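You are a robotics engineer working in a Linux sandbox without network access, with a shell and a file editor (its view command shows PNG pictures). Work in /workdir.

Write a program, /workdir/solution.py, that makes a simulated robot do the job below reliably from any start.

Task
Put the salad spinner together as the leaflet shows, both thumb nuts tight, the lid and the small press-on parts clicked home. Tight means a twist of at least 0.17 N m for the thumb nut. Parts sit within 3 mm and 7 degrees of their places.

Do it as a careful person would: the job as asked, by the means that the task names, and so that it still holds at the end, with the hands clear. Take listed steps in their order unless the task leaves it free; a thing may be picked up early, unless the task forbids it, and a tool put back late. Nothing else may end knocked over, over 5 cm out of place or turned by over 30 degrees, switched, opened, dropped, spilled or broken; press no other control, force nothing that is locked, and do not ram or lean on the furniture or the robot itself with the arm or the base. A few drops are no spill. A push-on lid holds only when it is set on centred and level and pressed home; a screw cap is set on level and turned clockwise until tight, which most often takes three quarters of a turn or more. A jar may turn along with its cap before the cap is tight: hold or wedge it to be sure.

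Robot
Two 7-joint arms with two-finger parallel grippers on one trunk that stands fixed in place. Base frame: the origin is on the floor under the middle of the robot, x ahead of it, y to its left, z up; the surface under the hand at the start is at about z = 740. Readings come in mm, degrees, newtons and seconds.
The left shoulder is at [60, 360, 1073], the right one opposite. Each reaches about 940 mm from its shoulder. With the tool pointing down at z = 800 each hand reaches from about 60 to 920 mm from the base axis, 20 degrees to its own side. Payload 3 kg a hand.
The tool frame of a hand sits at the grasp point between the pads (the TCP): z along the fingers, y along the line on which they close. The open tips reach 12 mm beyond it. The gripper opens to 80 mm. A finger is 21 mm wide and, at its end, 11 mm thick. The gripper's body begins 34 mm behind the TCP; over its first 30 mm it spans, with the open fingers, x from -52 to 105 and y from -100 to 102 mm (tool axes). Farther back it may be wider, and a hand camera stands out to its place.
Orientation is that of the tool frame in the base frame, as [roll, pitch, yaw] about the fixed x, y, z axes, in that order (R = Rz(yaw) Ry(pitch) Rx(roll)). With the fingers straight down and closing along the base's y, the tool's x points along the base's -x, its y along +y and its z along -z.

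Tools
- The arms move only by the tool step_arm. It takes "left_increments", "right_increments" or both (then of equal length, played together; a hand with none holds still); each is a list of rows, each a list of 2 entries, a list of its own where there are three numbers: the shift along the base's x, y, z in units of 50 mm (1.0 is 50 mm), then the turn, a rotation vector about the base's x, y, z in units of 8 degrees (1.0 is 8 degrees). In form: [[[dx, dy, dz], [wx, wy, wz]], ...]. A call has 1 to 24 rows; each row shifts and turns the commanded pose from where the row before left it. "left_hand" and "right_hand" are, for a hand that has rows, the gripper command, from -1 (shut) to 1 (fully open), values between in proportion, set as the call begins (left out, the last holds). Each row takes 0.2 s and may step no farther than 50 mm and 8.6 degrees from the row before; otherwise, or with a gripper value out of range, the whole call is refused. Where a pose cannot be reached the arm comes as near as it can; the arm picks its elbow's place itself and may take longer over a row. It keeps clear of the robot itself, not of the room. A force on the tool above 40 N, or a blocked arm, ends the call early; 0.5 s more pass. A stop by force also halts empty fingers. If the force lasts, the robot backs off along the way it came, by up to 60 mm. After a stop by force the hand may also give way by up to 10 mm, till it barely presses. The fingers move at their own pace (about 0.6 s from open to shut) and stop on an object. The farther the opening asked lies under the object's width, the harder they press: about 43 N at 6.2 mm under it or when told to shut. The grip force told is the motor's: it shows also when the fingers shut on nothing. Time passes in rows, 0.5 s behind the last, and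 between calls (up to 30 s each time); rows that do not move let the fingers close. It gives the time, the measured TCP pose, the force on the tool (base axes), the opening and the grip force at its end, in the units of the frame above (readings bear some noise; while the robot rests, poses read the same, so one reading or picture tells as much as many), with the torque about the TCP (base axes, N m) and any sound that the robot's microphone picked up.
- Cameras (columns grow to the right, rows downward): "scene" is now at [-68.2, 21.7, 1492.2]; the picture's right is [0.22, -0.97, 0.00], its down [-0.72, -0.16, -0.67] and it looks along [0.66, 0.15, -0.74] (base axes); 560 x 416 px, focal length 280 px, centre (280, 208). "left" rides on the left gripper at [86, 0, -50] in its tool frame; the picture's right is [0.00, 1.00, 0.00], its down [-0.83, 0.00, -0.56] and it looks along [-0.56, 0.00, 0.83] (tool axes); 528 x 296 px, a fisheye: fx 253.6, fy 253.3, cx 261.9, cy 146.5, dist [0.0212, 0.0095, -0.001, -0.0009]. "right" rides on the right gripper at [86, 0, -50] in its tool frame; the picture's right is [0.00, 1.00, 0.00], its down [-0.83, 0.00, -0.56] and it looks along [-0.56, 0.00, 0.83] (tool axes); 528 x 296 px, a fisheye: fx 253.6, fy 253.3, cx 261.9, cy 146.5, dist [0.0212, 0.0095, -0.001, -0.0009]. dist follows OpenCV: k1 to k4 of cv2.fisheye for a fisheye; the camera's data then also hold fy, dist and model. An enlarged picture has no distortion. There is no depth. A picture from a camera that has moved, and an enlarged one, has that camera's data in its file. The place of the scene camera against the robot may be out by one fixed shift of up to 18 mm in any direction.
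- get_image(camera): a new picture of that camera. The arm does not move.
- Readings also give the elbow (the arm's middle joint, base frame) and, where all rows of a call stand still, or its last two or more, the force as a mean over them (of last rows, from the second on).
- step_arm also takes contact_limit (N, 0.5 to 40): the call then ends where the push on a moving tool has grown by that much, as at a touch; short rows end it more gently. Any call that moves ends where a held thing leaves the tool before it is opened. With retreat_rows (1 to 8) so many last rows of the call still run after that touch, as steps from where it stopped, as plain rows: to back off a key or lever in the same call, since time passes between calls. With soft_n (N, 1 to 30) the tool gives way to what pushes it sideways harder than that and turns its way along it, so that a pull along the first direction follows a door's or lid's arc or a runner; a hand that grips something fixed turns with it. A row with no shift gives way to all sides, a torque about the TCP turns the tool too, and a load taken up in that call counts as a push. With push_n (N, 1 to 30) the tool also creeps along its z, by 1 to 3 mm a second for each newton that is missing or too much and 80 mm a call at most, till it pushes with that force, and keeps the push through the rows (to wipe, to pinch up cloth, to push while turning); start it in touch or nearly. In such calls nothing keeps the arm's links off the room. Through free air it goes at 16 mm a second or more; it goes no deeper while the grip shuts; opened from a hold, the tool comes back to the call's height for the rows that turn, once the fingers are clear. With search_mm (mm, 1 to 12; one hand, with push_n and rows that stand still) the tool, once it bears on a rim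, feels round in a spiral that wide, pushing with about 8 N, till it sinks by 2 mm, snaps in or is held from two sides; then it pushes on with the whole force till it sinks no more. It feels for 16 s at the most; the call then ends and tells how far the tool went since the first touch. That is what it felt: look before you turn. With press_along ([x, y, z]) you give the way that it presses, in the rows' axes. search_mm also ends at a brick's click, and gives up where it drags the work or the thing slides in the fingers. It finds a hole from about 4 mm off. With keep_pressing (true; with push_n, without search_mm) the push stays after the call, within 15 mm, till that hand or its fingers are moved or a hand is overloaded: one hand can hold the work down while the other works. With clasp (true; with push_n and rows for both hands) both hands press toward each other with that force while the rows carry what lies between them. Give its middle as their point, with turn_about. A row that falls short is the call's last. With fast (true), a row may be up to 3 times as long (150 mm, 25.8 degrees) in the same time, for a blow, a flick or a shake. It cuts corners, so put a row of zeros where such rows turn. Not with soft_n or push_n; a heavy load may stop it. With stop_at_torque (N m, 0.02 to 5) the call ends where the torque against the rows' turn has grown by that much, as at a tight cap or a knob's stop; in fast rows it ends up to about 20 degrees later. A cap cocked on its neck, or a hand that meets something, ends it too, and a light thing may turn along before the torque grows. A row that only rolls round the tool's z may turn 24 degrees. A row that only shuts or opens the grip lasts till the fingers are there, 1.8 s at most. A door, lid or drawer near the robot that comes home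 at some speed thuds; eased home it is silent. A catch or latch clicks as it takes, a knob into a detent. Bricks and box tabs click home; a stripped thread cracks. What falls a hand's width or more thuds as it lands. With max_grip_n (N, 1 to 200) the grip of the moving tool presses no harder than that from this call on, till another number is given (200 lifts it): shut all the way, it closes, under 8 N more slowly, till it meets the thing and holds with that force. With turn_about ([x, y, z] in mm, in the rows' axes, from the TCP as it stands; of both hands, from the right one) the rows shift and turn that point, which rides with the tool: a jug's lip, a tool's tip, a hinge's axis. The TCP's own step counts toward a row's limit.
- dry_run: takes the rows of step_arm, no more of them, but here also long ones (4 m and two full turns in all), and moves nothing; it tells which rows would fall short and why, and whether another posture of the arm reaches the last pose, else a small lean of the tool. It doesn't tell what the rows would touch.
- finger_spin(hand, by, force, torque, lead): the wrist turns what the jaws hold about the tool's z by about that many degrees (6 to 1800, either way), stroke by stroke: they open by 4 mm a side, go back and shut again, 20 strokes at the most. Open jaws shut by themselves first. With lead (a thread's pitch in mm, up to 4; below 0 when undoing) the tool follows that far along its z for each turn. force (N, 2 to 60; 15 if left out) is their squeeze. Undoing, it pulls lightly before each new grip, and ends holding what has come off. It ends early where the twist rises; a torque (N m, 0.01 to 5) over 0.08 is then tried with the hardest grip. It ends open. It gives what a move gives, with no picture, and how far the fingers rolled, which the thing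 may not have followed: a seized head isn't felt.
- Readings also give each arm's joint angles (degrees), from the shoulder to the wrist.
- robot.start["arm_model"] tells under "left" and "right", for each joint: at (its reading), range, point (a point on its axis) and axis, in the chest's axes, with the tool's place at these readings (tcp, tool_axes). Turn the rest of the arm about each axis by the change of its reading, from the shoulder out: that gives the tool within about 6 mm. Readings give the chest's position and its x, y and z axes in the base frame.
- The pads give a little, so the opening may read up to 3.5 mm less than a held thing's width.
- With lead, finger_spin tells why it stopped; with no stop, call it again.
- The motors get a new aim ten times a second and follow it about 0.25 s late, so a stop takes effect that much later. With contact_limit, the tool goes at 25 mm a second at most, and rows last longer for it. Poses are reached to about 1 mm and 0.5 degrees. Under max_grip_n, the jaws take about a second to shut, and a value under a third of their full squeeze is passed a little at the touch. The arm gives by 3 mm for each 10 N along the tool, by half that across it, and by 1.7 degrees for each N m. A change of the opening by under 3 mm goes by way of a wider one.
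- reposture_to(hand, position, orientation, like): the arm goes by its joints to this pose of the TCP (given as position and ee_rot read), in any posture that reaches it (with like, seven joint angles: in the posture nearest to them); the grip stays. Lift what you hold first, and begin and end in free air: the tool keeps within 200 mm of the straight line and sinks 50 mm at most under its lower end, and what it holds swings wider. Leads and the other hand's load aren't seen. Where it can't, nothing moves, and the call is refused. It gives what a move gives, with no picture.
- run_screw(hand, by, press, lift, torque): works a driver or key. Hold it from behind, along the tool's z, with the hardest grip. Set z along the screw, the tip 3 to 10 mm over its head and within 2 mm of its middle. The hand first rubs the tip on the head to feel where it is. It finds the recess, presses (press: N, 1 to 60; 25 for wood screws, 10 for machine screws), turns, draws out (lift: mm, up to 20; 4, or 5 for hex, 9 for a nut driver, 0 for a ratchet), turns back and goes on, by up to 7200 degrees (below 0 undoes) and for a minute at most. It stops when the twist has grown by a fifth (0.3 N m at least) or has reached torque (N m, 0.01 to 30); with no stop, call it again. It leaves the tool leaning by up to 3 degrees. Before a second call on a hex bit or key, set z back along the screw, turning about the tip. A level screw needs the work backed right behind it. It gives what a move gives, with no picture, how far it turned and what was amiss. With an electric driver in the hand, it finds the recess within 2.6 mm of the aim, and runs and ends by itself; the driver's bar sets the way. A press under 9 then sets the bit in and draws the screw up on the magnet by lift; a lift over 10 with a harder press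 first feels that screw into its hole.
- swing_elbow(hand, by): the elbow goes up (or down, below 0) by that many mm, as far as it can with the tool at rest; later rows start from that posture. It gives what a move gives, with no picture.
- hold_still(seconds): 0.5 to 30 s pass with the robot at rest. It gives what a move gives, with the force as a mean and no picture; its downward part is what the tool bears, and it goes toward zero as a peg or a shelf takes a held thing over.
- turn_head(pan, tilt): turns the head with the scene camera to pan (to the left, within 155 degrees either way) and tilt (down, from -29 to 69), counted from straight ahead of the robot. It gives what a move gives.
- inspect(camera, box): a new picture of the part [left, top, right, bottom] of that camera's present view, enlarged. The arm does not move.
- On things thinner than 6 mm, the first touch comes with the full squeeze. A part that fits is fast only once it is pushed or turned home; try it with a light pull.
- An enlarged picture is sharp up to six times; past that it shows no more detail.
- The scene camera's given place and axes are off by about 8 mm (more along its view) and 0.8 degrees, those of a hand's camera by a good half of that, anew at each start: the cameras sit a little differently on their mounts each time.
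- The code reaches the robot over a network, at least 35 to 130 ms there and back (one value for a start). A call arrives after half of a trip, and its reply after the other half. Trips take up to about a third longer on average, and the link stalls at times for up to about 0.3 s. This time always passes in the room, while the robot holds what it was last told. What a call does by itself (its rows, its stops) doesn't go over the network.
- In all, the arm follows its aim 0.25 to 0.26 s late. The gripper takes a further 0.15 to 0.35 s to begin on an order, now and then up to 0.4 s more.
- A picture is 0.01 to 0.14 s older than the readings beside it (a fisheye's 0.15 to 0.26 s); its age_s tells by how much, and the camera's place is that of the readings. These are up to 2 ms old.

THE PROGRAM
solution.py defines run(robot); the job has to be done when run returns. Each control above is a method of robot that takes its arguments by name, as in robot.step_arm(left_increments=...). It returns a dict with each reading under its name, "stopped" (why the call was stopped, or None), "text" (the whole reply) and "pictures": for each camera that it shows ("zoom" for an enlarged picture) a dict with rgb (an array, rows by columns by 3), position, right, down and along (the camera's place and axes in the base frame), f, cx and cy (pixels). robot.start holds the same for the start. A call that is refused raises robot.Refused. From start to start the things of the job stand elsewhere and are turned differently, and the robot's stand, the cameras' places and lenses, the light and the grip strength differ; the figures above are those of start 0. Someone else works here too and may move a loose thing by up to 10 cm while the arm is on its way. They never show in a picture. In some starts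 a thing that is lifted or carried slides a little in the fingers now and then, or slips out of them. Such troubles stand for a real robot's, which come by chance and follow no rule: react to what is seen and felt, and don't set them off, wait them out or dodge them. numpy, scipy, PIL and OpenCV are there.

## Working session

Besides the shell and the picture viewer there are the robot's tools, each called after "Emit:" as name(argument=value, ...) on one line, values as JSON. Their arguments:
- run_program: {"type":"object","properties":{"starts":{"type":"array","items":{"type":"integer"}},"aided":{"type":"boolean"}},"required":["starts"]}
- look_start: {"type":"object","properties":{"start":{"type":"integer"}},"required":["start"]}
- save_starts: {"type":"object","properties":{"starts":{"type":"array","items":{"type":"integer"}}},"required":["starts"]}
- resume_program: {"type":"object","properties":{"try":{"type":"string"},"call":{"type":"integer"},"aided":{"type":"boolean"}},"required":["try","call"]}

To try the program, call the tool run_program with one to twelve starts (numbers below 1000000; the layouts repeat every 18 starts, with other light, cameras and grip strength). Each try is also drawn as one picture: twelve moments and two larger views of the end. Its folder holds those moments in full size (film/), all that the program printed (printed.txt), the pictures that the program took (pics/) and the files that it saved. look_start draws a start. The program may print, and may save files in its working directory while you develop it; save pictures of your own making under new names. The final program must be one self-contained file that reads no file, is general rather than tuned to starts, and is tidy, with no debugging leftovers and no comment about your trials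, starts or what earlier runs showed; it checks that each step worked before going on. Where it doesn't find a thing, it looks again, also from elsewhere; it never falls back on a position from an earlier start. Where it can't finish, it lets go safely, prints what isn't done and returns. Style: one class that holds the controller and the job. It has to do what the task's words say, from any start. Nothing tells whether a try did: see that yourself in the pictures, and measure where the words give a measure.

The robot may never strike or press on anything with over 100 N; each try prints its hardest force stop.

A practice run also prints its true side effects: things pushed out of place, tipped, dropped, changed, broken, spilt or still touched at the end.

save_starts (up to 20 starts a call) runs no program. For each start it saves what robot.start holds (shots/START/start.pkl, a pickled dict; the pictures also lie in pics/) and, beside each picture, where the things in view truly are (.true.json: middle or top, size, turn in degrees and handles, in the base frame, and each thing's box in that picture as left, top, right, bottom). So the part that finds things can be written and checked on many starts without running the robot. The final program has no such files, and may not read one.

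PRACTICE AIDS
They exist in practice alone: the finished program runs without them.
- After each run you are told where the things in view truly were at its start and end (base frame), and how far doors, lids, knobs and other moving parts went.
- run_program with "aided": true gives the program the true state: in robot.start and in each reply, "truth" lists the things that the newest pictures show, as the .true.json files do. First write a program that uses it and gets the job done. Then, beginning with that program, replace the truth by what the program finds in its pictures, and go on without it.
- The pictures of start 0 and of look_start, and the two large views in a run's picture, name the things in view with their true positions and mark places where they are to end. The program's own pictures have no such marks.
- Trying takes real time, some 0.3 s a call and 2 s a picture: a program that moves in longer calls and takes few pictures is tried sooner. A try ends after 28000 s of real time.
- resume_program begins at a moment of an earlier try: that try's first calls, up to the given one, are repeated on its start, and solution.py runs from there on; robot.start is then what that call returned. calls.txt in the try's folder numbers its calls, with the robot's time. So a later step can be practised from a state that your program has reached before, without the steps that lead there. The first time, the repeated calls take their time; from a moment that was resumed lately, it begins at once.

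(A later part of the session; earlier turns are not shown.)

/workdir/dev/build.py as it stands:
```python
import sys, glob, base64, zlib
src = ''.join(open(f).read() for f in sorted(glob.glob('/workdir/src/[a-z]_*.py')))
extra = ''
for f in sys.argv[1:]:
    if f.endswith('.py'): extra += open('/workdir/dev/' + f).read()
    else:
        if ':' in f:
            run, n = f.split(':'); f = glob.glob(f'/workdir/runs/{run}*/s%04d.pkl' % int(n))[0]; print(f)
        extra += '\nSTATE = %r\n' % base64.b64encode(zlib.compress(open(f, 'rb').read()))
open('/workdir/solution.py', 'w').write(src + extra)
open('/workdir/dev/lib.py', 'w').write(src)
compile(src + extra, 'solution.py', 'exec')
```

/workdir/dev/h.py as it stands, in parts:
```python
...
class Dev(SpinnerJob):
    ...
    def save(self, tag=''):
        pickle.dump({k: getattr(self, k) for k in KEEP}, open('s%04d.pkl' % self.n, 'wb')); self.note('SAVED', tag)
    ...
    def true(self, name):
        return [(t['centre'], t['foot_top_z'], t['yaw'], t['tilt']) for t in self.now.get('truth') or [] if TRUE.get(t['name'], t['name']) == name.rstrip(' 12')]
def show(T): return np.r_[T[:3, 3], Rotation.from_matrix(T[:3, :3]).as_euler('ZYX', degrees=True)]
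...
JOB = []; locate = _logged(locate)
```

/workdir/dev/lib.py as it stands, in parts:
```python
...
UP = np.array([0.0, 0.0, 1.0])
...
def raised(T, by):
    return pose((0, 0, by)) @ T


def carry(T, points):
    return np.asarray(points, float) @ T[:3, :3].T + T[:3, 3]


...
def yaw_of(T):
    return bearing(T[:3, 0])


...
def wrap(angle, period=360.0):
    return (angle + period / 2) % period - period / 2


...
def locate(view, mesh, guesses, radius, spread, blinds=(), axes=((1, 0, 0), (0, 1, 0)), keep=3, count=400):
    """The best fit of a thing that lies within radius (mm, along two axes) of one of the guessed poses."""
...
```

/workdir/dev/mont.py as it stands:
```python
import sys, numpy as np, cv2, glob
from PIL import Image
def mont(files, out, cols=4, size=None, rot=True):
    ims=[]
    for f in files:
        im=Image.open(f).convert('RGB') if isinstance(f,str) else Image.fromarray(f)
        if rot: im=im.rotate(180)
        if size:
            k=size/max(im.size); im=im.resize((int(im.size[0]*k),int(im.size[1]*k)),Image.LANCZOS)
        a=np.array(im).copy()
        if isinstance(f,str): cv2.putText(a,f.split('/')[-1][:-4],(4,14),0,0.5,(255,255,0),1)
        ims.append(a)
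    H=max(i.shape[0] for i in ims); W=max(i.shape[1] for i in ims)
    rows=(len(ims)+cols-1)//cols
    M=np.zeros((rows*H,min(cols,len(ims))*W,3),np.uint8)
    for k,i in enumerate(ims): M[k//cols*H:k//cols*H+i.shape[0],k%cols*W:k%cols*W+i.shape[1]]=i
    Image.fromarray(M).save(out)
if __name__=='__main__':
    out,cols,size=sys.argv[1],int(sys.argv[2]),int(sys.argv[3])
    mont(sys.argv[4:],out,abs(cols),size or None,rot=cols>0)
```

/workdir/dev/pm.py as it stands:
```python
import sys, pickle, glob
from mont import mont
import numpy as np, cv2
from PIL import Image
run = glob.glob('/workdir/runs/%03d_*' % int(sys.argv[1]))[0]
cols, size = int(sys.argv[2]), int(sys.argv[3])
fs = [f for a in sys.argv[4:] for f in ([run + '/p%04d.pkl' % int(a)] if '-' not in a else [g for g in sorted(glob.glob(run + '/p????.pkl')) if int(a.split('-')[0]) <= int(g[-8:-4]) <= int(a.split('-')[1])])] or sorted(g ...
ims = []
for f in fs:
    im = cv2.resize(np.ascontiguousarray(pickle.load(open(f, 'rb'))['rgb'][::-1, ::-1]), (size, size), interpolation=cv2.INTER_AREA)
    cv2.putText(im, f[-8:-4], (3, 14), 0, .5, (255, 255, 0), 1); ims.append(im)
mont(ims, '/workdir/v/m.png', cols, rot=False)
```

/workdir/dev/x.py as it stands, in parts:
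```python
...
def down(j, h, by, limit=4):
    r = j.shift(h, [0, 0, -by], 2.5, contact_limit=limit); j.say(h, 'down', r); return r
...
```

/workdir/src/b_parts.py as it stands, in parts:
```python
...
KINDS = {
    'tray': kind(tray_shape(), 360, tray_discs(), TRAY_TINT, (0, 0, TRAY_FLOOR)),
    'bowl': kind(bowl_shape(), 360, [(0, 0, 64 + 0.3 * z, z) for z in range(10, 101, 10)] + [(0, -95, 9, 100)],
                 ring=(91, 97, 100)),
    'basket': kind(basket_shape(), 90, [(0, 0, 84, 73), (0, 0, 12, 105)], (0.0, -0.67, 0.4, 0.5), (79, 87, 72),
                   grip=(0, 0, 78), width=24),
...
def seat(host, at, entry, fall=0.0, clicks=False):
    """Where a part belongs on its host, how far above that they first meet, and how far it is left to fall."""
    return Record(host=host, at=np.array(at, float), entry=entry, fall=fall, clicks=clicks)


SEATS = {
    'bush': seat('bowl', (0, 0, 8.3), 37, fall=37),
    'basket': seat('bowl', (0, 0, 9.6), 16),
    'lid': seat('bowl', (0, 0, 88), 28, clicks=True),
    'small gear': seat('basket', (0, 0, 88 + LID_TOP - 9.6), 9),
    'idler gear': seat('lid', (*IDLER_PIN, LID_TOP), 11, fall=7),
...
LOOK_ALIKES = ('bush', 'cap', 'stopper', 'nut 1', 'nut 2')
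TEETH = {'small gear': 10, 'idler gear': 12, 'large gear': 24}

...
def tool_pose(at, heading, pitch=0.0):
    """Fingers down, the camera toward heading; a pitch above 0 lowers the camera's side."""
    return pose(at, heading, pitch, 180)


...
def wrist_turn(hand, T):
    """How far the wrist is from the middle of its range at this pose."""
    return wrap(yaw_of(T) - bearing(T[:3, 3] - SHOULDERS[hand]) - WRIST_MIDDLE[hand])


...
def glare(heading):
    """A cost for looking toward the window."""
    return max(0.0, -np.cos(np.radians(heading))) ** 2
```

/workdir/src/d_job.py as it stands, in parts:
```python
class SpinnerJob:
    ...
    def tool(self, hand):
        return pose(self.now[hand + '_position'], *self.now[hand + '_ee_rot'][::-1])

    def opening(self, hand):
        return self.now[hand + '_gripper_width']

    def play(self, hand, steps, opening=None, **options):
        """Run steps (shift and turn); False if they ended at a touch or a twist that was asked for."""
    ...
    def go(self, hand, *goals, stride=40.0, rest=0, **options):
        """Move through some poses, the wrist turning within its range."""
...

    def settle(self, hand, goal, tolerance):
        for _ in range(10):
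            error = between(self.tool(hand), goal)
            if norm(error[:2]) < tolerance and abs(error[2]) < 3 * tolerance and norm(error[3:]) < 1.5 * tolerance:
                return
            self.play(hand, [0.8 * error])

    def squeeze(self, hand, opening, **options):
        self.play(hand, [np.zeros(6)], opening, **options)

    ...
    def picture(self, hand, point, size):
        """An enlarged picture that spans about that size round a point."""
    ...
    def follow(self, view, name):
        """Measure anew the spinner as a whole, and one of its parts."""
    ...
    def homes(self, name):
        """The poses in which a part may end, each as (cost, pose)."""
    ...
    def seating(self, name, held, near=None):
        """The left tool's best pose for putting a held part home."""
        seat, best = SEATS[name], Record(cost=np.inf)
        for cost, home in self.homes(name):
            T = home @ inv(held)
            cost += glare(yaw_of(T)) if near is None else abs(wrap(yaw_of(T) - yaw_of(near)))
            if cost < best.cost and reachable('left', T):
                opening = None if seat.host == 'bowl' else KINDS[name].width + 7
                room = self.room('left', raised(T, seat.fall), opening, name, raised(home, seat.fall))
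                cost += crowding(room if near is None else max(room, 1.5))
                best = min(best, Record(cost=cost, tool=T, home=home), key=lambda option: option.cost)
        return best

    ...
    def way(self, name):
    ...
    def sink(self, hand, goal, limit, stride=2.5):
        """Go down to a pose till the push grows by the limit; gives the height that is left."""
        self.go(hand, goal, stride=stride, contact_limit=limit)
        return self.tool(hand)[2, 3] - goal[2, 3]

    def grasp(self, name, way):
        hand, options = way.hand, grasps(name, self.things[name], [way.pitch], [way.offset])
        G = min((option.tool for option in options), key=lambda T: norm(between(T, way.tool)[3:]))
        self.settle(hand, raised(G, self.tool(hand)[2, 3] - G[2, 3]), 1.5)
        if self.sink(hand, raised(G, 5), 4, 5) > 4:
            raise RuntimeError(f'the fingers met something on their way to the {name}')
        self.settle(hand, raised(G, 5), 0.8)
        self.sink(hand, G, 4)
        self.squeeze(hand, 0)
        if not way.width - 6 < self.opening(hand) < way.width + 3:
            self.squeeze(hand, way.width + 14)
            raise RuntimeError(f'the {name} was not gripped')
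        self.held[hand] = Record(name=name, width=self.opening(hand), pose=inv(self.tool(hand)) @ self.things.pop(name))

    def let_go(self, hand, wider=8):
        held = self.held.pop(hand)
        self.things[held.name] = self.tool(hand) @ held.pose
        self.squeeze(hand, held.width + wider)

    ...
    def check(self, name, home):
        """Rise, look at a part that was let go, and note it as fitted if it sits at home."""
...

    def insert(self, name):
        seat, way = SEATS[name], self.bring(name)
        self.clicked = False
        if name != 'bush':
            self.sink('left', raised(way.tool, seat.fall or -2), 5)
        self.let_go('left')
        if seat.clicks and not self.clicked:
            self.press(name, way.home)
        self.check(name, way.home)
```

Emit:
resume_program(try="020_start0", call=266, aided=true)

```text
start 0: the program ran to its end; ended at 646 s after 44 calls; force stops 0; side effects: spinner cover is still touched; picture: runs/026_start0/film.png
truly, at the start (base frame, mm): spinner bowl middle [566.0, 288.0, 790.0], turned 83.0 degrees; pivot bush middle [653.0, -65.0, 752.0], turned -131.0 degrees; spinner basket middle [757.0, 531.0, 792.0], turned -91.0 degrees; small gear middle [623.0, -221.0, 745.0], turned -13.0 degrees; idler gear middle [601.0, 114.0, 745.0], turned 67.0 degrees; large gear middle [660.0, 6.0, 768.0], turned -90.0 degrees; gear cover middle [745.0, -64.0, 758.0], turned -90.0 degrees; spinner crank middle [523.0, -245.0, 753.0], turned 53.0 degrees; spinner lid middle [541.0, 525.0, 778.0], turned 3.0 degrees; thumb nut middle [725.0, 136.0, 747.0], turned -64.0 degrees; thumb nut middle [483.0, 96.0, 747.0], turned 175.0 degrees; brake button middle [821.0, -114.0, 751.0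], turned 180.0 degrees; drain stopper middle [478.0, 144.0, 751.0], turned 56.0 degrees; axle cap middle [455.0, -128.0, 746.0], turned 134.0 degrees; spinner grip middle [846.0, 8.0, 750.0], turned 94.0 degrees; gear tray middle [645.0, -64.0, 749.0], turned -90.0 degrees
truly, at the end (base frame, mm): spinner bowl middle [529.0, 233.0, 790.0], turned 132.0 degrees; spinner basket middle [526.0, 231.0, 802.0], turned -44.0 degrees; small gear middle [526.0, 230.0, 850.0], turned 131.0 degrees; large gear middle [487.0, 274.0, 869.0], turned 43.0 degrees; gear cover middle [522.0, 247.0, 859.0], turned 132.0 degrees; spinner crank middle [523.0, -245.0, 753.0], turned 53.0 degrees; spinner lid middle [526.0, 230.0, 866.0], turned 132.0 degrees; thumb nut middle [561.0, 192.0, 868.0], turned 30.0 degrees; thumb nut middle [483.0, 96.0, 747.0], turned 175.0 degrees; brake button middle [821.0, -114.0, 751.0], turned 180.0 degrees; drain stopper middle [457.0, 146.0, 752.0], turned 83.0 degrees; axle cap middle [455.0, -128.0, 746.0], turned 134.0 degrees; spinner grip middle [846.0, 8.0, 750.0], turned 94.0 degrees; gear tray middle [645.0, -64.0, 749.0], turned -90.0 degrees; red napkin middle [616.0, -596.0, 762.0]; spinner leaflet middle [979.0, 293.0, 873.0], turned -89.0 degrees
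{'stopped': None, 'clock': 468.7, 'fingers rolled': 360.0, 'strokes': 3} [556.2, 236.6, 880.5] 46.4 F -0.2 M 0.02 ([556.0, 237.0, 870.0], -11.0) ([563.0, 288.0, 866.0], 82.0) 
{'stopped': None, 'clock': 497.5, 'fingers rolled': 360.0, 'strokes': 3} [556.0, 236.3, 880.0] 46.6 F 0.3 M 0.01 ([556.0, 237.0, 869.0], -12.0) ([563.0, 288.0, 866.0], 82.0) 
{'stopped': None, 'clock': 541.5, 'fingers rolled': 360.0, 'strokes': 5} [556.4, 238.3, 879.1] 46.5 F -0.2 M -0.01 ([556.0, 239.0, 868.0], -44.0) ([585.0, 282.0, 866.0], 55.0) 
{'stopped': None, 'clock': 597.0, 'fingers rolled': 360.0, 'strokes': 8} [560.4, 236.2, 880.0] 101.9 F -0.6 M 0.0 ([562.0, 230.0, 868.0], 47.0) ([517.0, 257.0, 866.0], 149.0) 
{'stopped': 'the grip shut on nothing', 'clock': 624.8, 'fingers rolled': 53.0, 'strokes': 2} [558.0, 230.5, 878.1] 96.0 F -0.2 M -0.03 ([560.0, 210.0, 868.0], 35.0) ([522.0, 245.0, 866.0], 137.0) 
held [557.9, 230.7, 877.9] -170.2 F 0.8 M 0.02 ([563.0, 207.0, 868.0], 39.0) ([523.0, 239.0, 866.0], 141.0) 
0 [558.5, 229.7, 873.1] -176.0 F 15.3 M 0.04 ([563.0, 207.0, 868.0], 39.0) ([523.0, 239.0, 866.0], 141.0) 
1 [559.0, 229.4, 873.1] 177.9 F 14.0 M 0.06 ([563.0, 207.0, 868.0], 39.0) ([523.0, 239.0, 866.0], 141.0) 
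2 [559.1, 229.2, 873.1] 172.0 F 14.8 M 0.1 ([563.0, 207.0, 868.0], 39.0) ([523.0, 239.0, 866.0], 141.0) 
3 [559.7, 229.4, 873.3] 166.1 F 15.9 M 0.12 ([563.0, 207.0, 868.0], 39.0) ([523.0, 240.0, 866.0], 141.0) 
open [560.2, 230.0, 873.8] 166.2 F 1.7 M 0.06 ([560.0, 192.0, 868.0], 31.0) ([525.0, 230.0, 866.0], 133.0) 
4 [560.5, 228.5, 873.1] 160.2 F 25.2 M 0.17 ([560.0, 192.0, 868.0], 31.0) ([525.0, 230.0, 866.0], 133.0) 
5 [560.9, 228.0, 872.8] 154.2 F 29.2 M 0.22 ([561.0, 192.0, 868.0], 30.0) ([526.0, 230.0, 866.0], 132.0) 
6 [561.1, 227.8, 872.8] 148.1 F 28.2 M 0.21 ([561.0, 192.0, 868.0], 30.0) ([526.0, 230.0, 866.0], 132.0) 
7 [561.4, 227.6, 872.8] 142.3 F 28.3 M 0.2 ([561.0, 192.0, 868.0], 30.0) ([526.0, 230.0, 866.0], 132.0) 
8 [561.7, 227.7, 872.9] 136.2 F 30.9 M 0.21 ([561.0, 192.0, 868.0], 30.0) ([526.0, 230.0, 866.0], 132.0) 
9 [562.0, 227.6, 872.9] 130.3 F 27.2 M 0.21 ([561.0, 192.0, 868.0], 30.0) ([526.0, 230.0, 866.0], 132.0) 
10 [562.0, 227.4, 872.9] 124.2 F 29.0 M 0.23 ([561.0, 192.0, 868.0], 30.0) ([526.0, 230.0, 866.0], 132.0) 
11 [562.0, 227.4, 872.9] 118.5 F 27.0 M 0.18 ([561.0, 192.0, 868.0], 30.0) ([526.0, 230.0, 866.0], 132.0)
```

```bash
cd /workdir
python - <<'E'
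p='src/d_job.py'; s=open(p).read()
s=s.replace('''    def settle(self, hand, goal, tolerance):''','''    def roll(self, by, rows, **options):
        """Turn the left tool clockwise about its own axis."""
        return self.play('left', [np.r_[0, 0, 0, self.tool('left')[:3, 2] * by / rows]] * rows, **options)

    def settle(self, hand, goal, tolerance):''')
s=s.replace('''    def insert(self, name):''','''    def regrip(self, name):
        """Let go of a nut on its stud, turn the wrist back, look, and take the nut again by its middle."""
        part = KINDS[name]
        self.let_go('left', 15)
        self.roll(wrist_turn('left', self.tool('left')) - STROKE / 2, 12)
        self.play('left', [np.zeros(6)] * 2)
        view = self.picture('left', self.things[name][:3, 3], 400)
        self.follow(view, 'lid')
        stud = self.homes(name)[0][1]
        f = locate(view, part.mesh, [raised(stud, by) for by in (0, 2, 4, 6)], 1, [0.5, 0.5, 2, 0, 0, 0])
        if f.score < 0.3:
            raise RuntimeError(f'the {name} is not on its stud')
        self.things[name] = f.pose
        self.settle('left', tool_pose(carry(f.pose, part.grip + UP), yaw_of(self.tool('left'))), 0.8)
        self.close_on('left', name, part.width)

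    def tighten(self):
        """Twist the held nut, pushing so that the spinner stands fast; False if it is not yet down or not yet tight."""
        twists, height = [], self.tool('left')[2, 3]
        while len(twists) < 12 and self.tool('left')[2, 3] > height - 2.5:
            self.roll(4, 1, push_n=15)
            twists.append(self.now['left_moment'][2])
            if len(twists) > 3 and not 0.08 < np.mean(twists[-3:]) < TWIST:
                return np.mean(twists[-3:]) > 0.08
        return False

    def screw_on(self, name):
        """Run a nut down its stud stroke by stroke, and tighten it."""
        snug = False
        for _ in range(24):
            if not snug:
                snug = not self.roll(wrist_turn('left', self.tool('left')) + STROKE / 2, 24, stop_at_torque=0.08)
            elif self.tighten():
                return
            else:
                snug = False
            self.regrip(name)
        raise RuntimeError(f'the {name} does not get tight')

    def insert(self, name):''')
s=s.replace('''        self.sink(hand, G, 4)
        self.squeeze(hand, 0)
        if not way.width - 6 < self.opening(hand) < way.width + 3:
            self.squeeze(hand, way.width + 14)
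''','''        self.sink(hand, G, 4)
        self.close_on(hand, name, way.width)

    def close_on(self, hand, name, width):
        self.squeeze(hand, 0)
        if not width - 6 < self.opening(hand) < width + 3:
            self.squeeze(hand, width + 14)
''')
s=s.replace('''        self.let_go('left')
        if seat.clicks''','''        if name.startswith('nut'):
            self.screw_on(name)
        self.let_go('left')
        if seat.clicks''')
s=s.replace('''            cost += glare(yaw_of(T)) if near is None else abs(wrap(yaw_of(T) - yaw_of(near)))
''','''            if near is not None:
                cost += abs(wrap(yaw_of(T) - yaw_of(near)))
            else:
                cost += abs(wrist_turn('left', T) - STROKE / 2) / 20 if name.startswith('nut') else glare(yaw_of(T))
''')
open(p,'w').write(s)
p='src/b_parts.py'; s=open(p).read()
s=s.replace("TEETH = {","STROKE, TWIST = 270, 0.27\nTEETH = {")
open(p,'w').write(s)
E
cat > dev/e9.py <<'E'
def run(robot):
    j = Dev(robot); JOB.append(j)
    def look(tag):
        j.picture('left', carry(j.tool('left'), (0, 0, 10)), 300)
        print(tag, j.now['left_position'], j.now['left_ee_rot'][2], 'F', j.now['left_force'][2], 'M', j.now['left_moment'][2], j.true('nut')[0][:3:2], j.true('lid')[0][::2], j.now.get('heard', ''))
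    j.screw_on('nut 1'); look('tight'); j.save('tight')
    j.regrip('nut 1'); look('regripped')
    for k in range(8):
        j.roll(8, 2, push_n=28); look(k)
E
python dev/build.py h.py e9.py 020:260
```

```text
/workdir/runs/020_start0/s0260.pkl
```

Emit:
resume_program(try="020_start0", call=260, aided=true)

```text
start 0: the program ran to its end; ended at 500 s after 105 calls; force stops 0; side effects: spinner nut is still touched; picture: runs/027_start0/film.png
truly, at the start (base frame, mm): spinner bowl middle [566.0, 288.0, 790.0], turned 83.0 degrees; pivot bush middle [653.0, -65.0, 752.0], turned -131.0 degrees; spinner basket middle [757.0, 531.0, 792.0], turned -91.0 degrees; small gear middle [623.0, -221.0, 745.0], turned -13.0 degrees; idler gear middle [601.0, 114.0, 745.0], turned 67.0 degrees; large gear middle [660.0, 6.0, 768.0], turned -90.0 degrees; gear cover middle [745.0, -64.0, 758.0], turned -90.0 degrees; spinner crank middle [523.0, -245.0, 753.0], turned 53.0 degrees; spinner lid middle [541.0, 525.0, 778.0], turned 3.0 degrees; thumb nut middle [725.0, 136.0, 747.0], turned -64.0 degrees; thumb nut middle [483.0, 96.0, 747.0], turned 175.0 degrees; brake button middle [821.0, -114.0, 751.0], turned 180.0 degrees; drain stopper middle [478.0, 144.0, 751.0], turned 56.0 degrees; axle cap middle [455.0, -128.0, 746.0], turned 134.0 degrees; spinner grip middle [846.0, 8.0, 750.0], turned 94.0 degrees; gear tray middle [645.0, -64.0, 749.0], turned -90.0 degrees
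truly, at the end (base frame, mm): spinner bowl middle [569.0, 278.0, 790.0], turned 79.0 degrees; spinner basket middle [566.0, 279.0, 802.0], turned -102.0 degrees; small gear middle [566.0, 279.0, 850.0], turned 78.0 degrees; large gear middle [576.0, 336.0, 869.0], turned -8.0 degrees; gear cover middle [577.0, 293.0, 859.0], turned 79.0 degrees; spinner crank middle [523.0, -245.0, 753.0], turned 53.0 degrees; spinner lid middle [565.0, 279.0, 866.0], turned 79.0 degrees; thumb nut middle [556.0, 228.0, 868.0], turned -38.0 degrees; thumb nut middle [483.0, 96.0, 747.0], turned 175.0 degrees; brake button middle [821.0, -114.0, 751.0], turned 180.0 degrees; drain stopper middle [478.0, 144.0, 751.0], turned 56.0 degrees; axle cap middle [455.0, -128.0, 746.0], turned 134.0 degrees; spinner grip middle [846.0, 8.0, 750.0], turned 94.0 degrees; gear tray middle [645.0, -64.0, 749.0], turned -90.0 degrees; red napkin middle [616.0, -596.0, 762.0]; spinner leaflet middle [979.0, 293.0, 873.0], turned -89.0 degrees
tight [554.2, 227.9, 877.0] -144.0 F 12.9 M 0.34 ([554.0, 228.0, 868.0], -23.0) ([563.0, 279.0, 866.0], 80.0) 
regripped [554.0, 226.8, 878.1] -106.3 F -1.0 M 0.06 ([554.0, 228.0, 868.0], -23.0) ([563.0, 279.0, 866.0], 80.0) 
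0 [554.1, 226.8, 877.4] -113.6 F 24.4 M 0.17 ([554.0, 228.0, 868.0], -23.0) ([563.0, 279.0, 866.0], 80.0) 
1 [553.9, 226.6, 876.4] -121.5 F 27.1 M 0.31 ([555.0, 228.0, 868.0], -26.0) ([563.0, 279.0, 866.0], 80.0) 
2 [553.8, 226.7, 875.2] -129.6 F 24.2 M 0.36 ([555.0, 228.0, 868.0], -27.0) ([564.0, 279.0, 866.0], 80.0) 
3 [553.8, 226.7, 875.2] -137.4 F 28.6 M 0.33 ([555.0, 228.0, 868.0], -30.0) ([564.0, 279.0, 866.0], 80.0) 
4 [553.8, 226.9, 875.2] -145.6 F 27.1 M 0.32 ([555.0, 228.0, 868.0], -30.0) ([564.0, 279.0, 866.0], 80.0) 
5 [554.0, 227.2, 875.2] -153.3 F 27.6 M 0.43 ([555.0, 228.0, 868.0], -31.0) ([565.0, 279.0, 866.0], 80.0) 
6 [554.3, 227.4, 875.2] -161.2 F 27.7 M 0.52 ([556.0, 228.0, 868.0], -37.0) ([565.0, 279.0, 866.0], 79.0) 
7 [555.0, 227.8, 875.0] -169.5 F 25.8 M 0.39 ([556.0, 228.0, 868.0], -38.0) ([565.0, 279.0, 866.0], 79.0)
```

```bash
cd /workdir && cut -c1-170 runs/027_start0/log.txt | sed 's/<screw_on//; s/stopped in row/row/' | awk 'NR<14 || NR>62' | head -70
```

```text
#264 358s l  roll [557.8, 237.5, 883.3] [-179.9, 0.1, -13.9] F [-1.2, -2.1, -1.0] M [-0.03, -0.09, 0.05] w 20.7 
#265 359s l  squeeze<let_go<regrip [557.7, 238.3, 883.6] [-179.9, 0.1, -13.8] F [0.9, -0.8, -0.2] M [0.01, 0.03, 0.01] w 35.6 
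#266 362s l  roll<regrip [557.9, 238.3, 884.0] [179.8, 0.5, -103.5] F [0.3, 0.2, 0.3] M [0.02, 0.0, 0.0] w 35.6 
#267 363s l  regrip [557.6, 238.6, 883.5] [179.8, 0.4, -103.9] F [0.7, -0.2, 0.1] M [0.03, -0.01, 0.01] w 35.6 
#268 363s l inspect picture<regrip [557.6, 238.6, 883.5] [179.8, 0.4, -103.9] F [0.7, -0.2, 0.1] M [0.03, -0.01, 0.01] w 35.6 
#268 363s    locate lid [564.  289.2 828.   82.5   0.    0. ] moved [-0.1 -0.3  0.   0.   0.  -0.6] score 0.79 230
#268 363s    locate nut 1 [557.1 236.6 868.   82.5   0.    0. ] moved [-0.1 -1.   2.   0.   0.   0. ] score 0.78 337
#269 364s l  settle<regrip [557.0, 237.0, 883.3] [180.0, 0.0, -103.9] F [-0.1, -0.6, -0.1] M [0.03, 0.03, 0.02] w 35.6 
#270 366s l  squeeze<close_on<regrip [557.0, 237.0, 883.3] [180.0, 0.0, -103.9] F [0.0, -0.3, 0.0] M [0.0, 0.01, -0.02] w 20.5 
#271 372s l  roll [557.5, 236.8, 883.3] [179.8, -0.1, -13.8] F [-0.2, 0.5, -1.5] M [-0.11, -0.03, -0.03] w 20.5 
#272 374s l  squeeze<let_go<regrip [557.3, 236.2, 883.7] [-179.8, 0.2, -13.8] F [-0.7, -0.4, -0.2] M [-0.02, 0.0, 0.02] w 35.6 
#273 377s l  roll<regrip [557.5, 237.3, 884.5] [179.6, 0.0, -103.5] F [-0.2, 0.6, -0.3] M [-0.02, -0.01, -0.02] w 35.6 
#274 378s l  regrip [557.3, 236.9, 884.4] [179.5, 0.0, -104.1] F [0.6, 0.5, 0.3] M [-0.03, 0.01, -0.01] w 35.6 
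#312 446s    locate nut 1 [554.6 231.  863.5  82.4   0.    0. ] moved [-0.3 -0.9 -2.5  0.   0.   0. ] score 0.75 337
#313 447s l  settle<regrip [555.1, 231.7, 881.0] [-179.4, -0.2, -104.6] F [0.0, 0.1, 0.1] M [0.0, 0.02, 0.01] w 35.3 
#314 448s l  settle<regrip [554.5, 231.0, 880.1] [180.0, 0.0, -104.7] F [0.3, 0.7, -0.2] M [-0.01, 0.01, 0.04] w 35.3 
#315 449s l  squeeze<close_on<regrip [554.4, 231.0, 880.0] [179.9, 0.0, -104.7] F [-0.5, -1.0, -0.1] M [0.0, 0.02, -0.01] w 20.5 
#316 455s l  roll [552.9, 230.2, 879.8] [179.7, -0.1, -14.9] F [0.0, -3.1, 0.3] M [-0.07, 0.02, -0.04] w 20.5 
#317 456s l  squeeze<let_go<regrip [553.8, 231.2, 879.8] [179.7, 0.0, -14.6] F [-0.8, -0.6, 1.2] M [0.03, 0.0, -0.06] w 35.2 
#318 459s l  roll<regrip [553.9, 230.2, 879.7] [-179.9, -0.3, -104.1] F [0.7, 0.3, -1.0] M [0.0, -0.02, -0.01] w 35.2 
#319 460s l  regrip [553.8, 230.2, 879.9] [-179.9, -0.4, -104.6] F [0.2, -0.5, 0.3] M [-0.02, -0.02, 0.01] w 35.2 
#320 460s l inspect picture<regrip [553.8, 230.2, 879.9] [-179.9, -0.4, -104.6] F [0.2, -0.5, 0.3] M [-0.02, -0.02, 0.01] w 35.2 
#320 460s    locate lid [561.1 281.2 828.   81.5   0.    0. ] moved [-0.7 -2.3  0.   0.   0.  -0.9] score 0.86 219
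#320 460s    locate nut 1 [552.9 228.9 862.9  81.5   0.    0. ] moved [-0.5 -0.9 -3.1  0.   0.   0. ] score 0.74 337
#321 461s l  settle<regrip [552.8, 229.7, 879.7] [179.9, 0.1, -104.7] F [-0.5, 0.4, -0.8] M [-0.02, -0.06, 0.02] w 35.2 
#322 462s l  settle<regrip [553.3, 229.0, 879.0] [179.9, 0.1, -104.6] F [-0.1, -0.4, 0.8] M [0.02, 0.02, -0.01] w 35.2 
#323 463s l  squeeze<close_on<regrip [553.1, 229.1, 879.0] [179.9, 0.1, -104.7] F [-0.3, 0.1, 0.1] M [0.02, 0.05, -0.01] w 20.6 
#324 467s l  roll [553.6, 229.0, 878.5] [180.0, -0.1, 60.9] F [-0.4, 0.1, 0.0] M [0.04, 0.01, 0.06] w 20.6 {'stopped': 'row 19 (left hand): the torque
#325 468s l  squeeze<let_go<regrip [553.6, 229.0, 878.5] [180.0, -0.1, 60.9] F [-0.4, -0.4, 0.1] M [-0.01, -0.02, -0.02] w 35.5 
#326 471s l  roll<regrip [553.3, 228.3, 878.3] [180.0, -0.1, -104.6] F [-0.1, -0.2, 0.4] M [-0.02, 0.02, -0.01] w 35.5 
#327 472s l  regrip [553.4, 228.6, 878.3] [180.0, -0.1, -105.1] F [-0.7, 0.2, 0.4] M [-0.03, 0.0, 0.02] w 35.5 
#328 472s l inspect picture<regrip [553.4, 228.6, 878.3] [180.0, -0.1, -105.1] F [-0.7, 0.2, 0.4] M [-0.03, 0.0, 0.02] w 35.5 
#328 472s    locate lid [562.1 279.7 828.   80.    0.    0. ] moved [ 1.  -1.5  0.   0.   0.  -1.5] score 0.82 249
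#328 472s    locate nut 1 [553.2 227.5 862.2  80.    0.    0. ] moved [ 0.1 -1.  -3.8  0.   0.   0. ] score 0.76 337
#329 473s l  settle<regrip [553.7, 227.3, 878.0] [180.0, -0.1, -105.1] F [0.6, -0.2, 0.0] M [0.03, -0.01, -0.01] w 35.5 
#330 475s l  squeeze<close_on<regrip [553.4, 227.1, 877.8] [180.0, -0.1, -105.0] F [-1.5, -0.5, -0.8] M [-0.02, -0.07, 0.07] w 20.6 
#331 475s l  roll<tighten [553.5, 227.0, 877.7] [180.0, -0.1, -108.7] F [-5.4, -0.8, 11.9] M [0.13, 0.09, 0.03] w 20.6 
#332 476s l  roll<tighten [553.5, 227.0, 877.7] [-180.0, -0.1, -112.6] F [-6.4, -1.0, 15.1] M [0.07, 0.11, 0.07] w 20.6 
#333 477s l  roll<tighten [553.5, 227.0, 877.7] [-179.9, -0.1, -116.6] F [-5.9, -0.7, 14.9] M [0.07, 0.14, 0.12] w 20.6 
#334 478s l  roll<tighten [553.6, 227.1, 877.7] [-179.9, -0.1, -120.6] F [-6.0, -1.5, 15.4] M [0.05, 0.12, 0.18] w 20.6 
#335 478s l  roll<tighten [553.7, 227.2, 877.6] [-179.7, -0.2, -124.5] F [-7.0, -0.7, 15.2] M [-0.04, 0.03, 0.19] w 20.6 
#336 479s l  roll<tighten [553.8, 227.4, 877.6] [-179.8, 0.1, -128.8] F [-4.0, 0.7, 11.2] M [0.02, 0.07, 0.16] w 20.4 
#337 480s l  roll<tighten [553.9, 227.5, 877.4] [-179.6, 0.1, -132.7] F [-5.5, 0.9, 14.5] M [0.02, 0.09, 0.24] w 20.3 
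#338 481s l  roll<tighten [554.1, 227.6, 877.2] [-179.7, 0.3, -136.3] F [-7.1, 1.3, 15.0] M [0.05, 0.07, 0.24] w 20.3 
#339 482s l  roll<tighten [554.1, 227.6, 877.1] [-179.9, 0.2, -140.5] F [-3.9, 2.2, 15.4] M [-0.07, -0.06, 0.28] w 20.3 
#340 482s l  roll<tighten [554.2, 227.9, 877.0] [-179.6, 0.3, -144.0] F [-3.6, 0.0, 12.9] M [-0.03, 0.08, 0.34] w 20.3 
#341 482s l inspect picture [554.2, 227.9, 877.0] [-179.6, 0.3, -144.0] F [-3.6, 0.0, 12.9] M [-0.03, 0.08, 0.34] w 20.3 
#341 482s SAVED tight
#342 484s l  squeeze<let_go<regrip [554.4, 228.1, 877.1] [-179.6, 0.3, -144.0] F [0.7, -0.1, -0.5] M [-0.01, -0.01, -0.04] w 35.3 
#343 487s l  roll<regrip [554.8, 229.0, 873.4] [-179.9, 0.1, -106.2] F [4.7, 3.7, 8.1] M [0.13, -0.02, -0.09] w 34.9 
#344 488s l  regrip [554.7, 228.9, 873.4] [-179.8, 0.1, -106.3] F [4.0, 4.2, 8.3] M [0.11, -0.04, -0.09] w 34.9 
#345 488s l inspect picture<regrip [554.7, 228.9, 873.4] [-179.8, 0.1, -106.3] F [4.0, 4.2, 8.3] M [0.11, -0.04, -0.09] w 34.9 
#345 488s    locate lid [563.1 279.2 828.   80.4   0.    0. ] moved [ 1.  -0.5  0.   0.   0.   0.4] score 0.84 229
#345 488s    locate nut 1 [554.1 227.4 861.9  80.4   0.    0. ] moved [-0.4 -0.5 -4.1  0.   0.   0. ] score 0.73 337
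#346 489s l  settle<regrip [552.2, 226.2, 874.1] [-180.0, 0.0, -105.8] F [0.3, -0.3, 1.1] M [0.01, -0.02, 0.0] w 35.1 
#347 490s l  settle<regrip [554.0, 226.9, 878.1] [-180.0, 0.0, -106.3] F [0.2, 0.0, 0.9] M [0.0, 0.02, -0.04] w 35.1 
#348 491s l  squeeze<close_on<regrip [554.0, 226.8, 878.1] [-180.0, 0.0, -106.3] F [0.0, 0.3, -1.0] M [0.0, -0.03, 0.06] w 20.6 
#349 491s l inspect picture [554.0, 226.8, 878.1] [-180.0, 0.0, -106.3] F [0.0, 0.3, -1.0] M [0.0, -0.03, 0.06] w 20.6 
#350 492s l  roll [554.1, 226.8, 877.4] [-179.8, -0.1, -113.6] F [-9.5, 1.6, 24.4] M [0.06, 0.12, 0.17] w 20.5 
#351 492s l inspect picture [554.1, 226.8, 877.4] [-179.8, -0.1, -113.6] F [-9.5, 1.6, 24.4] M [0.06, 0.12, 0.17] w 20.5 
#352 493s l  roll [553.9, 226.6, 876.4] [-179.8, -0.3, -121.5] F [-9.0, 1.8, 27.1] M [0.06, 0.07, 0.31] w 20.6 
#353 493s l inspect picture [553.9, 226.6, 876.4] [-179.8, -0.3, -121.5] F [-9.0, 1.8, 27.1] M [0.06, 0.07, 0.31] w 20.6 
#354 494s l  roll [553.8, 226.7, 875.2] [-179.8, 0.0, -129.6] F [-8.6, 3.4, 24.2] M [0.14, 0.11, 0.36] w 20.8 
#355 494s l inspect picture [553.8, 226.7, 875.2] [-179.8, 0.0, -129.6] F [-8.6, 3.4, 24.2] M [0.14, 0.11, 0.36] w 20.8 
#356 496s l  roll [553.8, 226.7, 875.2] [-179.9, -0.3, -137.4] F [-10.2, 3.7, 28.6] M [0.13, 0.1, 0.33] w 20.8 
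#357 496s l inspect picture [553.8, 226.7, 875.2] [-179.9, -0.3, -137.4] F [-10.2, 3.7, 28.6] M [0.13, 0.1, 0.33] w 20.8 
#358 497s l  roll [553.8, 226.9, 875.2] [-179.7, 0.0, -145.6] F [-9.7, 3.9, 27.1] M [0.16, 0.11, 0.32] w 20.5 
#359 497s l inspect picture [553.8, 226.9, 875.2] [-179.7, 0.0, -145.6] F [-9.7, 3.9, 27.1] M [0.16, 0.11, 0.32] w 20.5 
#360 498s l  roll [554.0, 227.2, 875.2] [-179.8, -0.1, -153.3] F [-9.4, 3.9, 27.6] M [0.12, 0.13, 0.43] w 20.2 
#361 498s l inspect picture [554.0, 227.2, 875.2] [-179.8, -0.1, -153.3] F [-9.4, 3.9, 27.6] M [0.12, 0.13, 0.43] w 20.2 
```

```bash
cd /workdir
python - <<'E'
p='src/d_job.py'; s=open(p).read()
s=s.replace('''        self.let_go('left', 15)
        self.roll(''','''        self.let_go('left', 12)
        self.go('left', raised(self.tool('left'), 16))
        self.roll(''')
s=s.replace('''        self.settle('left', tool_pose(carry(f.pose, part.grip + UP), yaw_of(self.tool('left'))), 0.8)
''','''        G = tool_pose(carry(f.pose, part.grip + UP), yaw_of(self.tool('left')))
        self.go('left', raised(G, 14), G, stride=8)
        self.settle('left', G, 0.8)
''')
s=s.replace('''            if len(twists) > 3 and not 0.08 < np.mean(twists[-3:]) < TWIST:
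                return np.mean(twists[-3:]) > 0.08
        return False
''','''            if len(twists) > 3 and not 0.08 < np.mean(twists[-3:]) < TWIST + 0.05:
                break
        return len(twists) > 3 and np.convolve(twists, np.ones(4) / 4, 'valid').max() > TWIST
''')
open(p,'w').write(s)
p='src/b_parts.py'; s=open(p).read()
s=s.replace("STROKE, TWIST = 270, 0.27","STROKE, TWIST = 270, 0.22")
open(p,'w').write(s)
E
cat > dev/e9.py <<'E'
def run(robot):
    j = Dev(robot); JOB.append(j)
    j.let_go('left'); j.check('nut 1', j.homes('nut 1')[0][1]); j.save('nut 1')
    for name in SEATS:
        if name not in j.fitted:
            try: j.insert(name)
            except RuntimeError as e:
                print(name, 'ERR', e)
                if 'sit at home' not in str(e): break
                j.fitted.append(name)
            print(name, j.clicked, show(j.things[name]), j.true(name)); j.save(name)
E
python dev/build.py h.py e9.py 027:341
```

```text
/workdir/runs/027_start0/s0341.pkl
```

Emit:
resume_program(try="027_start0", call=341, aided=true)

```text
start 0: the program ran to its end; ended at 608 s after 77 calls; force stops 0; side effects: none; picture: runs/028_start0/film.png
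truly, at the start (base frame, mm): spinner bowl middle [566.0, 288.0, 790.0], turned 83.0 degrees; pivot bush middle [653.0, -65.0, 752.0], turned -131.0 degrees; spinner basket middle [757.0, 531.0, 792.0], turned -91.0 degrees; small gear middle [623.0, -221.0, 745.0], turned -13.0 degrees; idler gear middle [601.0, 114.0, 745.0], turned 67.0 degrees; large gear middle [660.0, 6.0, 768.0], turned -90.0 degrees; gear cover middle [745.0, -64.0, 758.0], turned -90.0 degrees; spinner crank middle [523.0, -245.0, 753.0], turned 53.0 degrees; spinner lid middle [541.0, 525.0, 778.0], turned 3.0 degrees; thumb nut middle [725.0, 136.0, 747.0], turned -64.0 degrees; thumb nut middle [483.0, 96.0, 747.0], turned 175.0 degrees; brake button middle [821.0, -114.0, 751.0], turned 180.0 degrees; drain stopper middle [478.0, 144.0, 751.0], turned 56.0 degrees; axle cap middle [455.0, -128.0, 746.0], turned 134.0 degrees; spinner grip middle [846.0, 8.0, 750.0], turned 94.0 degrees; gear tray middle [645.0, -64.0, 749.0], turned -90.0 degrees
truly, at the end (base frame, mm): spinner bowl middle [565.0, 302.0, 790.0], turned 52.0 degrees; spinner basket middle [563.0, 304.0, 802.0], turned -128.0 degrees; large gear middle [598.0, 350.0, 869.0], turned -35.0 degrees; gear cover middle [579.0, 311.0, 859.0], turned 52.0 degrees; spinner crank middle [523.0, -245.0, 753.0], turned 53.0 degrees; spinner lid middle [562.0, 304.0, 866.0], turned 52.0 degrees; thumb nut middle [530.0, 263.0, 868.0], turned -51.0 degrees; thumb nut middle [613.0, 295.0, 870.0], turned -155.0 degrees; drain stopper middle [478.0, 144.0, 751.0], turned 56.0 degrees; axle cap middle [455.0, -128.0, 746.0], turned 134.0 degrees; spinner grip middle [846.0, 8.0, 750.0], turned 94.0 degrees; spinner leaflet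 middle [979.0, 293.0, 873.0], turned -89.0 degrees; gear tray middle [645.0, -64.0, 749.0], turned -90.0 degrees; red napkin middle [616.0, -596.0, 762.0]
nut 2 ERR the spinner is no longer where it was
```

```bash
cd /workdir && cut -c1-170 runs/028_start0/log.txt | sed 's/<screw_on//; s/stopped in row/row/' | grep -v "travel<\|settle<bring" | tail -62; cd dev; python pm.py 28 4 380
```

```text
#363 515s    locate nut 1 [611.4 295.3 884.5 170.1  -0.2  -0.3] moved [ 1.   0.4  0.3 -0.1  0.4  0. ] score 0.79 235
#363 515s    locate lid [561.6 279.4 828.   82.    0.    0. ] moved [-0.5 -0.3  0.   0.   0.   2.1] score 0.86 146
#364 517s l  sink<bring<insert [610.9, 295.3, 892.0] [-179.4, 0.3, -98.0] F [-0.1, -0.8, 0.4] M [0.03, 0.0, 0.02] w 20.5 
#371 523s l  sink<insert [610.2, 295.5, 882.7] [-179.6, 0.3, -97.8] F [1.1, -0.7, 0.2] M [0.02, 0.08, -0.02] w 20.5 {'stopped': 'row 6 (left hand): the force o
#372 528s l  roll<insert [609.0, 295.3, 882.6] [-179.2, -0.7, -6.6] F [2.7, 1.9, 2.0] M [-0.2, 0.01, -0.01] w 20.5 
#373 530s l  squeeze<let_go<regrip<insert [609.1, 295.5, 882.5] [-179.3, -0.6, -6.5] F [0.1, 0.3, 0.6] M [0.01, -0.01, -0.02] w 32.7 
#374 531s l  regrip<insert [608.8, 296.4, 898.1] [-179.3, -0.6, -6.5] F [-0.7, 1.1, -0.1] M [-0.01, -0.01, 0.04] w 32.7 
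#375 534s l  roll<regrip<insert [609.8, 295.0, 898.7] [-179.4, 0.8, -96.5] F [0.4, 0.6, 1.1] M [0.0, -0.01, 0.0] w 32.7 
#376 535s l  regrip<insert [609.8, 295.2, 898.8] [-179.5, 0.8, -96.7] F [0.3, -0.1, -0.5] M [0.0, 0.01, 0.02] w 32.7 
#377 535s l inspect picture<regrip<insert [609.8, 295.2, 898.8] [-179.5, 0.8, -96.7] F [0.3, -0.1, -0.5] M [0.0, 0.01, 0.02] w 32.7 
#377 535s    locate lid [560.3 278.5 828.   82.5   0.    0. ] moved [-1.3 -0.9  0.   0.   0.   0.5] score 0.86 161
#377 535s    locate nut 1 [609.1 297.1 866.3  82.5   0.    0. ] moved [0.  0.8 0.3 0.  0.  0. ] score 0.74 336
#378 536s l  regrip<insert [609.2, 297.2, 882.0] [-179.8, 0.2, -96.7] F [0.1, -0.4, 0.0] M [-0.01, -0.03, -0.02] w 32.7 
#379 537s l  squeeze<close_on<regrip<insert [609.3, 297.2, 882.3] [-179.8, 0.2, -96.7] F [1.3, -0.1, 0.4] M [0.04, -0.01, -0.01] w 20.7 
#380 543s l  roll<insert [609.4, 297.3, 881.7] [179.9, -0.1, -6.2] F [0.1, 1.5, 0.4] M [-0.06, 0.03, -0.03] w 20.7 
#381 544s l  squeeze<let_go<regrip<insert [609.7, 297.3, 882.7] [179.9, -0.1, -6.2] F [-0.4, 0.7, 0.4] M [-0.01, 0.0, -0.02] w 32.5 
#382 545s l  regrip<insert [609.2, 297.4, 898.0] [179.9, -0.1, -6.2] F [0.6, 0.1, 0.1] M [-0.03, 0.02, 0.01] w 32.5 
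#383 548s l  roll<regrip<insert [609.1, 297.1, 897.7] [-179.8, -0.3, -96.5] F [0.7, 0.0, 0.1] M [0.03, -0.02, 0.0] w 32.5 
#384 549s l  regrip<insert [609.4, 297.6, 898.1] [-179.9, -0.3, -96.9] F [0.5, 0.2, -0.1] M [0.01, -0.03, -0.01] w 32.5 
#385 549s l inspect picture<regrip<insert [609.4, 297.6, 898.1] [-179.9, -0.3, -96.9] F [0.5, 0.2, -0.1] M [0.01, -0.03, -0.01] w 32.5 
#385 549s    locate lid [562.  279.5 828.   82.1   0.    0. ] moved [ 1.7  1.1  0.   0.   0.  -0.4] score 0.87 155
#385 549s    locate nut 1 [610.9 297.2 866.1  82.1   0.    0. ] moved [0.  0.2 0.1 0.  0.  0. ] score 0.74 335
#386 550s l  regrip<insert [610.6, 297.2, 882.3] [-179.9, -0.3, -96.9] F [-0.3, 0.2, 0.4] M [-0.01, 0.0, 0.01] w 32.5 
#387 552s l  squeeze<close_on<regrip<insert [610.7, 297.1, 882.1] [179.9, 0.2, -96.9] F [-0.3, -0.1, 0.2] M [-0.04, -0.04, -0.01] w 20.6 
#388 558s l  roll<insert [611.0, 297.4, 881.8] [-179.8, -0.1, -6.4] F [0.2, -0.4, -1.4] M [-0.05, -0.13, 0.03] w 20.6 
#389 560s l  squeeze<let_go<regrip<insert [611.0, 297.5, 882.4] [-179.7, -0.1, -6.4] F [-0.1, -1.2, 0.5] M [0.01, 0.02, -0.05] w 32.4 
#390 560s l  regrip<insert [611.0, 296.5, 898.4] [-179.7, -0.1, -6.4] F [-0.2, 0.0, 0.2] M [0.01, 0.01, 0.02] w 32.4 
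#391 564s l  roll<regrip<insert [609.4, 296.9, 897.8] [-179.7, 0.1, -96.3] F [0.9, -0.5, -0.7] M [-0.04, -0.03, 0.06] w 32.4 
#392 565s l  regrip<insert [610.4, 296.8, 898.0] [-179.7, 0.1, -96.5] F [-0.3, 0.9, 0.5] M [-0.01, -0.05, 0.0] w 32.4 
#393 565s l inspect picture<regrip<insert [610.4, 296.8, 898.0] [-179.7, 0.1, -96.5] F [-0.3, 0.9, 0.5] M [-0.01, -0.05, 0.0] w 32.4 
#393 565s    locate lid [562.6 281.3 828.   81.    0.    0. ] moved [ 0.7  1.7  0.   0.   0.  -1.1] score 0.85 159
#393 565s    locate nut 1 [612.  297.  866.1  81.    0.    0. ] moved [ 0.1 -0.7  0.1  0.   0.   0. ] score 0.72 336
#394 566s l  regrip<insert [611.5, 297.0, 883.8] [179.9, 0.0, -96.5] F [-0.4, 0.0, 0.1] M [0.0, 0.01, 0.02] w 32.4 
#395 567s l  squeeze<close_on<regrip<insert [611.8, 297.0, 883.8] [179.9, 0.0, -96.5] F [0.7, -0.1, 0.4] M [0.01, 0.0, 0.02] w 20.3 
#396 573s l  roll<insert [612.8, 297.2, 882.9] [-180.0, 0.2, -6.6] F [2.2, -0.8, -0.2] M [-0.01, 0.01, -0.03] w 20.3 
#397 574s l  squeeze<let_go<regrip<insert [612.4, 297.1, 883.1] [-180.0, 0.1, -6.6] F [-0.2, -0.2, -0.1] M [0.01, -0.02, 0.01] w 32.2 
#398 575s l  regrip<insert [611.6, 297.1, 899.9] [-180.0, 0.1, -6.5] F [-0.8, -0.5, 1.1] M [0.01, -0.02, 0.01] w 32.2 
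#399 578s l  roll<regrip<insert [611.8, 297.0, 899.5] [179.8, 0.3, -95.9] F [0.2, -0.5, 0.1] M [0.01, 0.01, 0.01] w 32.2 
#400 579s l  regrip<insert [611.8, 296.7, 899.7] [179.8, 0.3, -96.4] F [0.2, 0.2, -0.3] M [-0.04, 0.01, -0.02] w 32.2 
#401 579s l inspect picture<regrip<insert [611.8, 296.7, 899.7] [179.8, 0.3, -96.4] F [0.2, 0.2, -0.3] M [-0.04, 0.01, -0.02] w 32.2 
#401 579s    locate lid [562.9 281.7 828.   80.3   0.    0. ] moved [ 0.3  0.4  0.   0.   0.  -0.7] score 0.85 161
#401 579s    locate nut 1 [612.3 296.9 865.4  80.3   0.    0. ] moved [ 0.  -0.7 -0.6  0.   0.   0. ] score 0.73 335
#402 580s l  regrip<insert [612.7, 298.3, 881.5] [179.9, -0.2, -96.4] F [0.3, -0.6, -1.0] M [0.02, -0.04, -0.03] w 32.2 
#403 581s l  settle<regrip<insert [612.0, 297.2, 881.7] [179.9, -0.2, -96.4] F [-0.7, 0.4, -0.8] M [-0.04, 0.0, 0.04] w 32.2 
#404 582s l  squeeze<close_on<regrip<insert [611.9, 297.1, 881.9] [-179.6, 0.0, -96.4] F [0.3, -0.1, -0.6] M [-0.04, -0.02, 0.01] w 20.7 
#405 588s l  roll<insert [613.5, 296.0, 881.7] [179.9, -0.2, -6.5] F [2.3, -0.2, 0.6] M [0.09, 0.0, 0.0] w 20.7 
#406 589s l  squeeze<let_go<regrip<insert [612.3, 295.8, 881.1] [179.9, -0.2, -6.4] F [-0.4, -0.1, -0.1] M [-0.03, -0.02, -0.02] w 32.4 
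#407 590s l  regrip<insert [612.2, 295.8, 897.9] [179.9, -0.2, -6.4] F [0.4, -0.1, 0.5] M [-0.01, 0.01, -0.01] w 32.4 
#408 592s l  roll<regrip<insert [612.2, 296.2, 897.6] [-179.8, -0.4, -96.1] F [0.2, -1.6, 0.7] M [-0.02, 0.02, -0.04] w 32.4 
#409 594s l  regrip<insert [612.3, 296.1, 897.9] [-179.8, -0.4, -96.7] F [-0.1, -0.2, -0.2] M [0.0, -0.02, 0.02] w 32.4 
#410 594s l inspect picture<regrip<insert [612.3, 296.1, 897.9] [-179.8, -0.4, -96.7] F [-0.1, -0.2, -0.2] M [0.0, -0.02, 0.02] w 32.4 
#410 594s    locate lid [563.6 281.6 828.   78.7   0.    0. ] moved [ 0.7 -0.1  0.   0.   0.  -1.6] score 0.86 157
#410 594s    locate nut 1 [613.4 295.8 864.2  78.7   0.    0. ] moved [ 0.  -0.2 -1.8  0.   0.   0. ] score 0.74 335
#411 595s l  regrip<insert [613.3, 295.2, 879.9] [180.0, 0.1, -96.7] F [-0.9, 0.8, 0.7] M [-0.01, -0.02, -0.02] w 32.4 
#412 596s l  squeeze<close_on<regrip<insert [613.3, 295.3, 879.9] [180.0, 0.1, -96.7] F [0.5, -0.7, 0.5] M [-0.02, -0.07, 0.03] w 20.3 
#413 602s l  roll<insert [613.7, 295.3, 879.6] [-179.9, -0.3, 29.7] F [2.8, -1.7, -0.2] M [0.11, -0.04, -0.04] w 20.3 {'stopped': 'row 22 (left hand):
#414 603s l  squeeze<let_go<regrip<insert [612.5, 295.1, 879.8] [-179.9, -0.4, 29.7] F [-0.5, -0.3, 0.6] M [0.07, 0.0, 0.01] w 32.2 
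#415 604s l  regrip<insert [611.9, 294.2, 895.4] [-179.9, -0.3, 29.7] F [0.1, 0.1, -0.6] M [-0.02, -0.01, 0.02] w 32.2 
#416 607s l  roll<regrip<insert [612.5, 295.5, 895.8] [-180.0, 0.4, -96.0] F [0.0, -0.6, 0.3] M [-0.01, 0.01, -0.03] w 32.2 
#417 608s l  regrip<insert [612.6, 295.5, 896.0] [-180.0, 0.4, -96.5] F [-0.2, -0.1, -0.3] M [-0.03, -0.01, -0.02] w 32.2 
#418 608s l inspect picture<regrip<insert [612.6, 295.5, 896.0] [-180.0, 0.4, -96.5] F [-0.2, -0.1, -0.3] M [-0.03, -0.01, -0.02] w 32.2 
#418 608s    locate lid [556.7 275.2 828.   79.    0.    0. ] moved [-6.9 -6.4  0.   0.   0.   0.3] score 0.11 200
```

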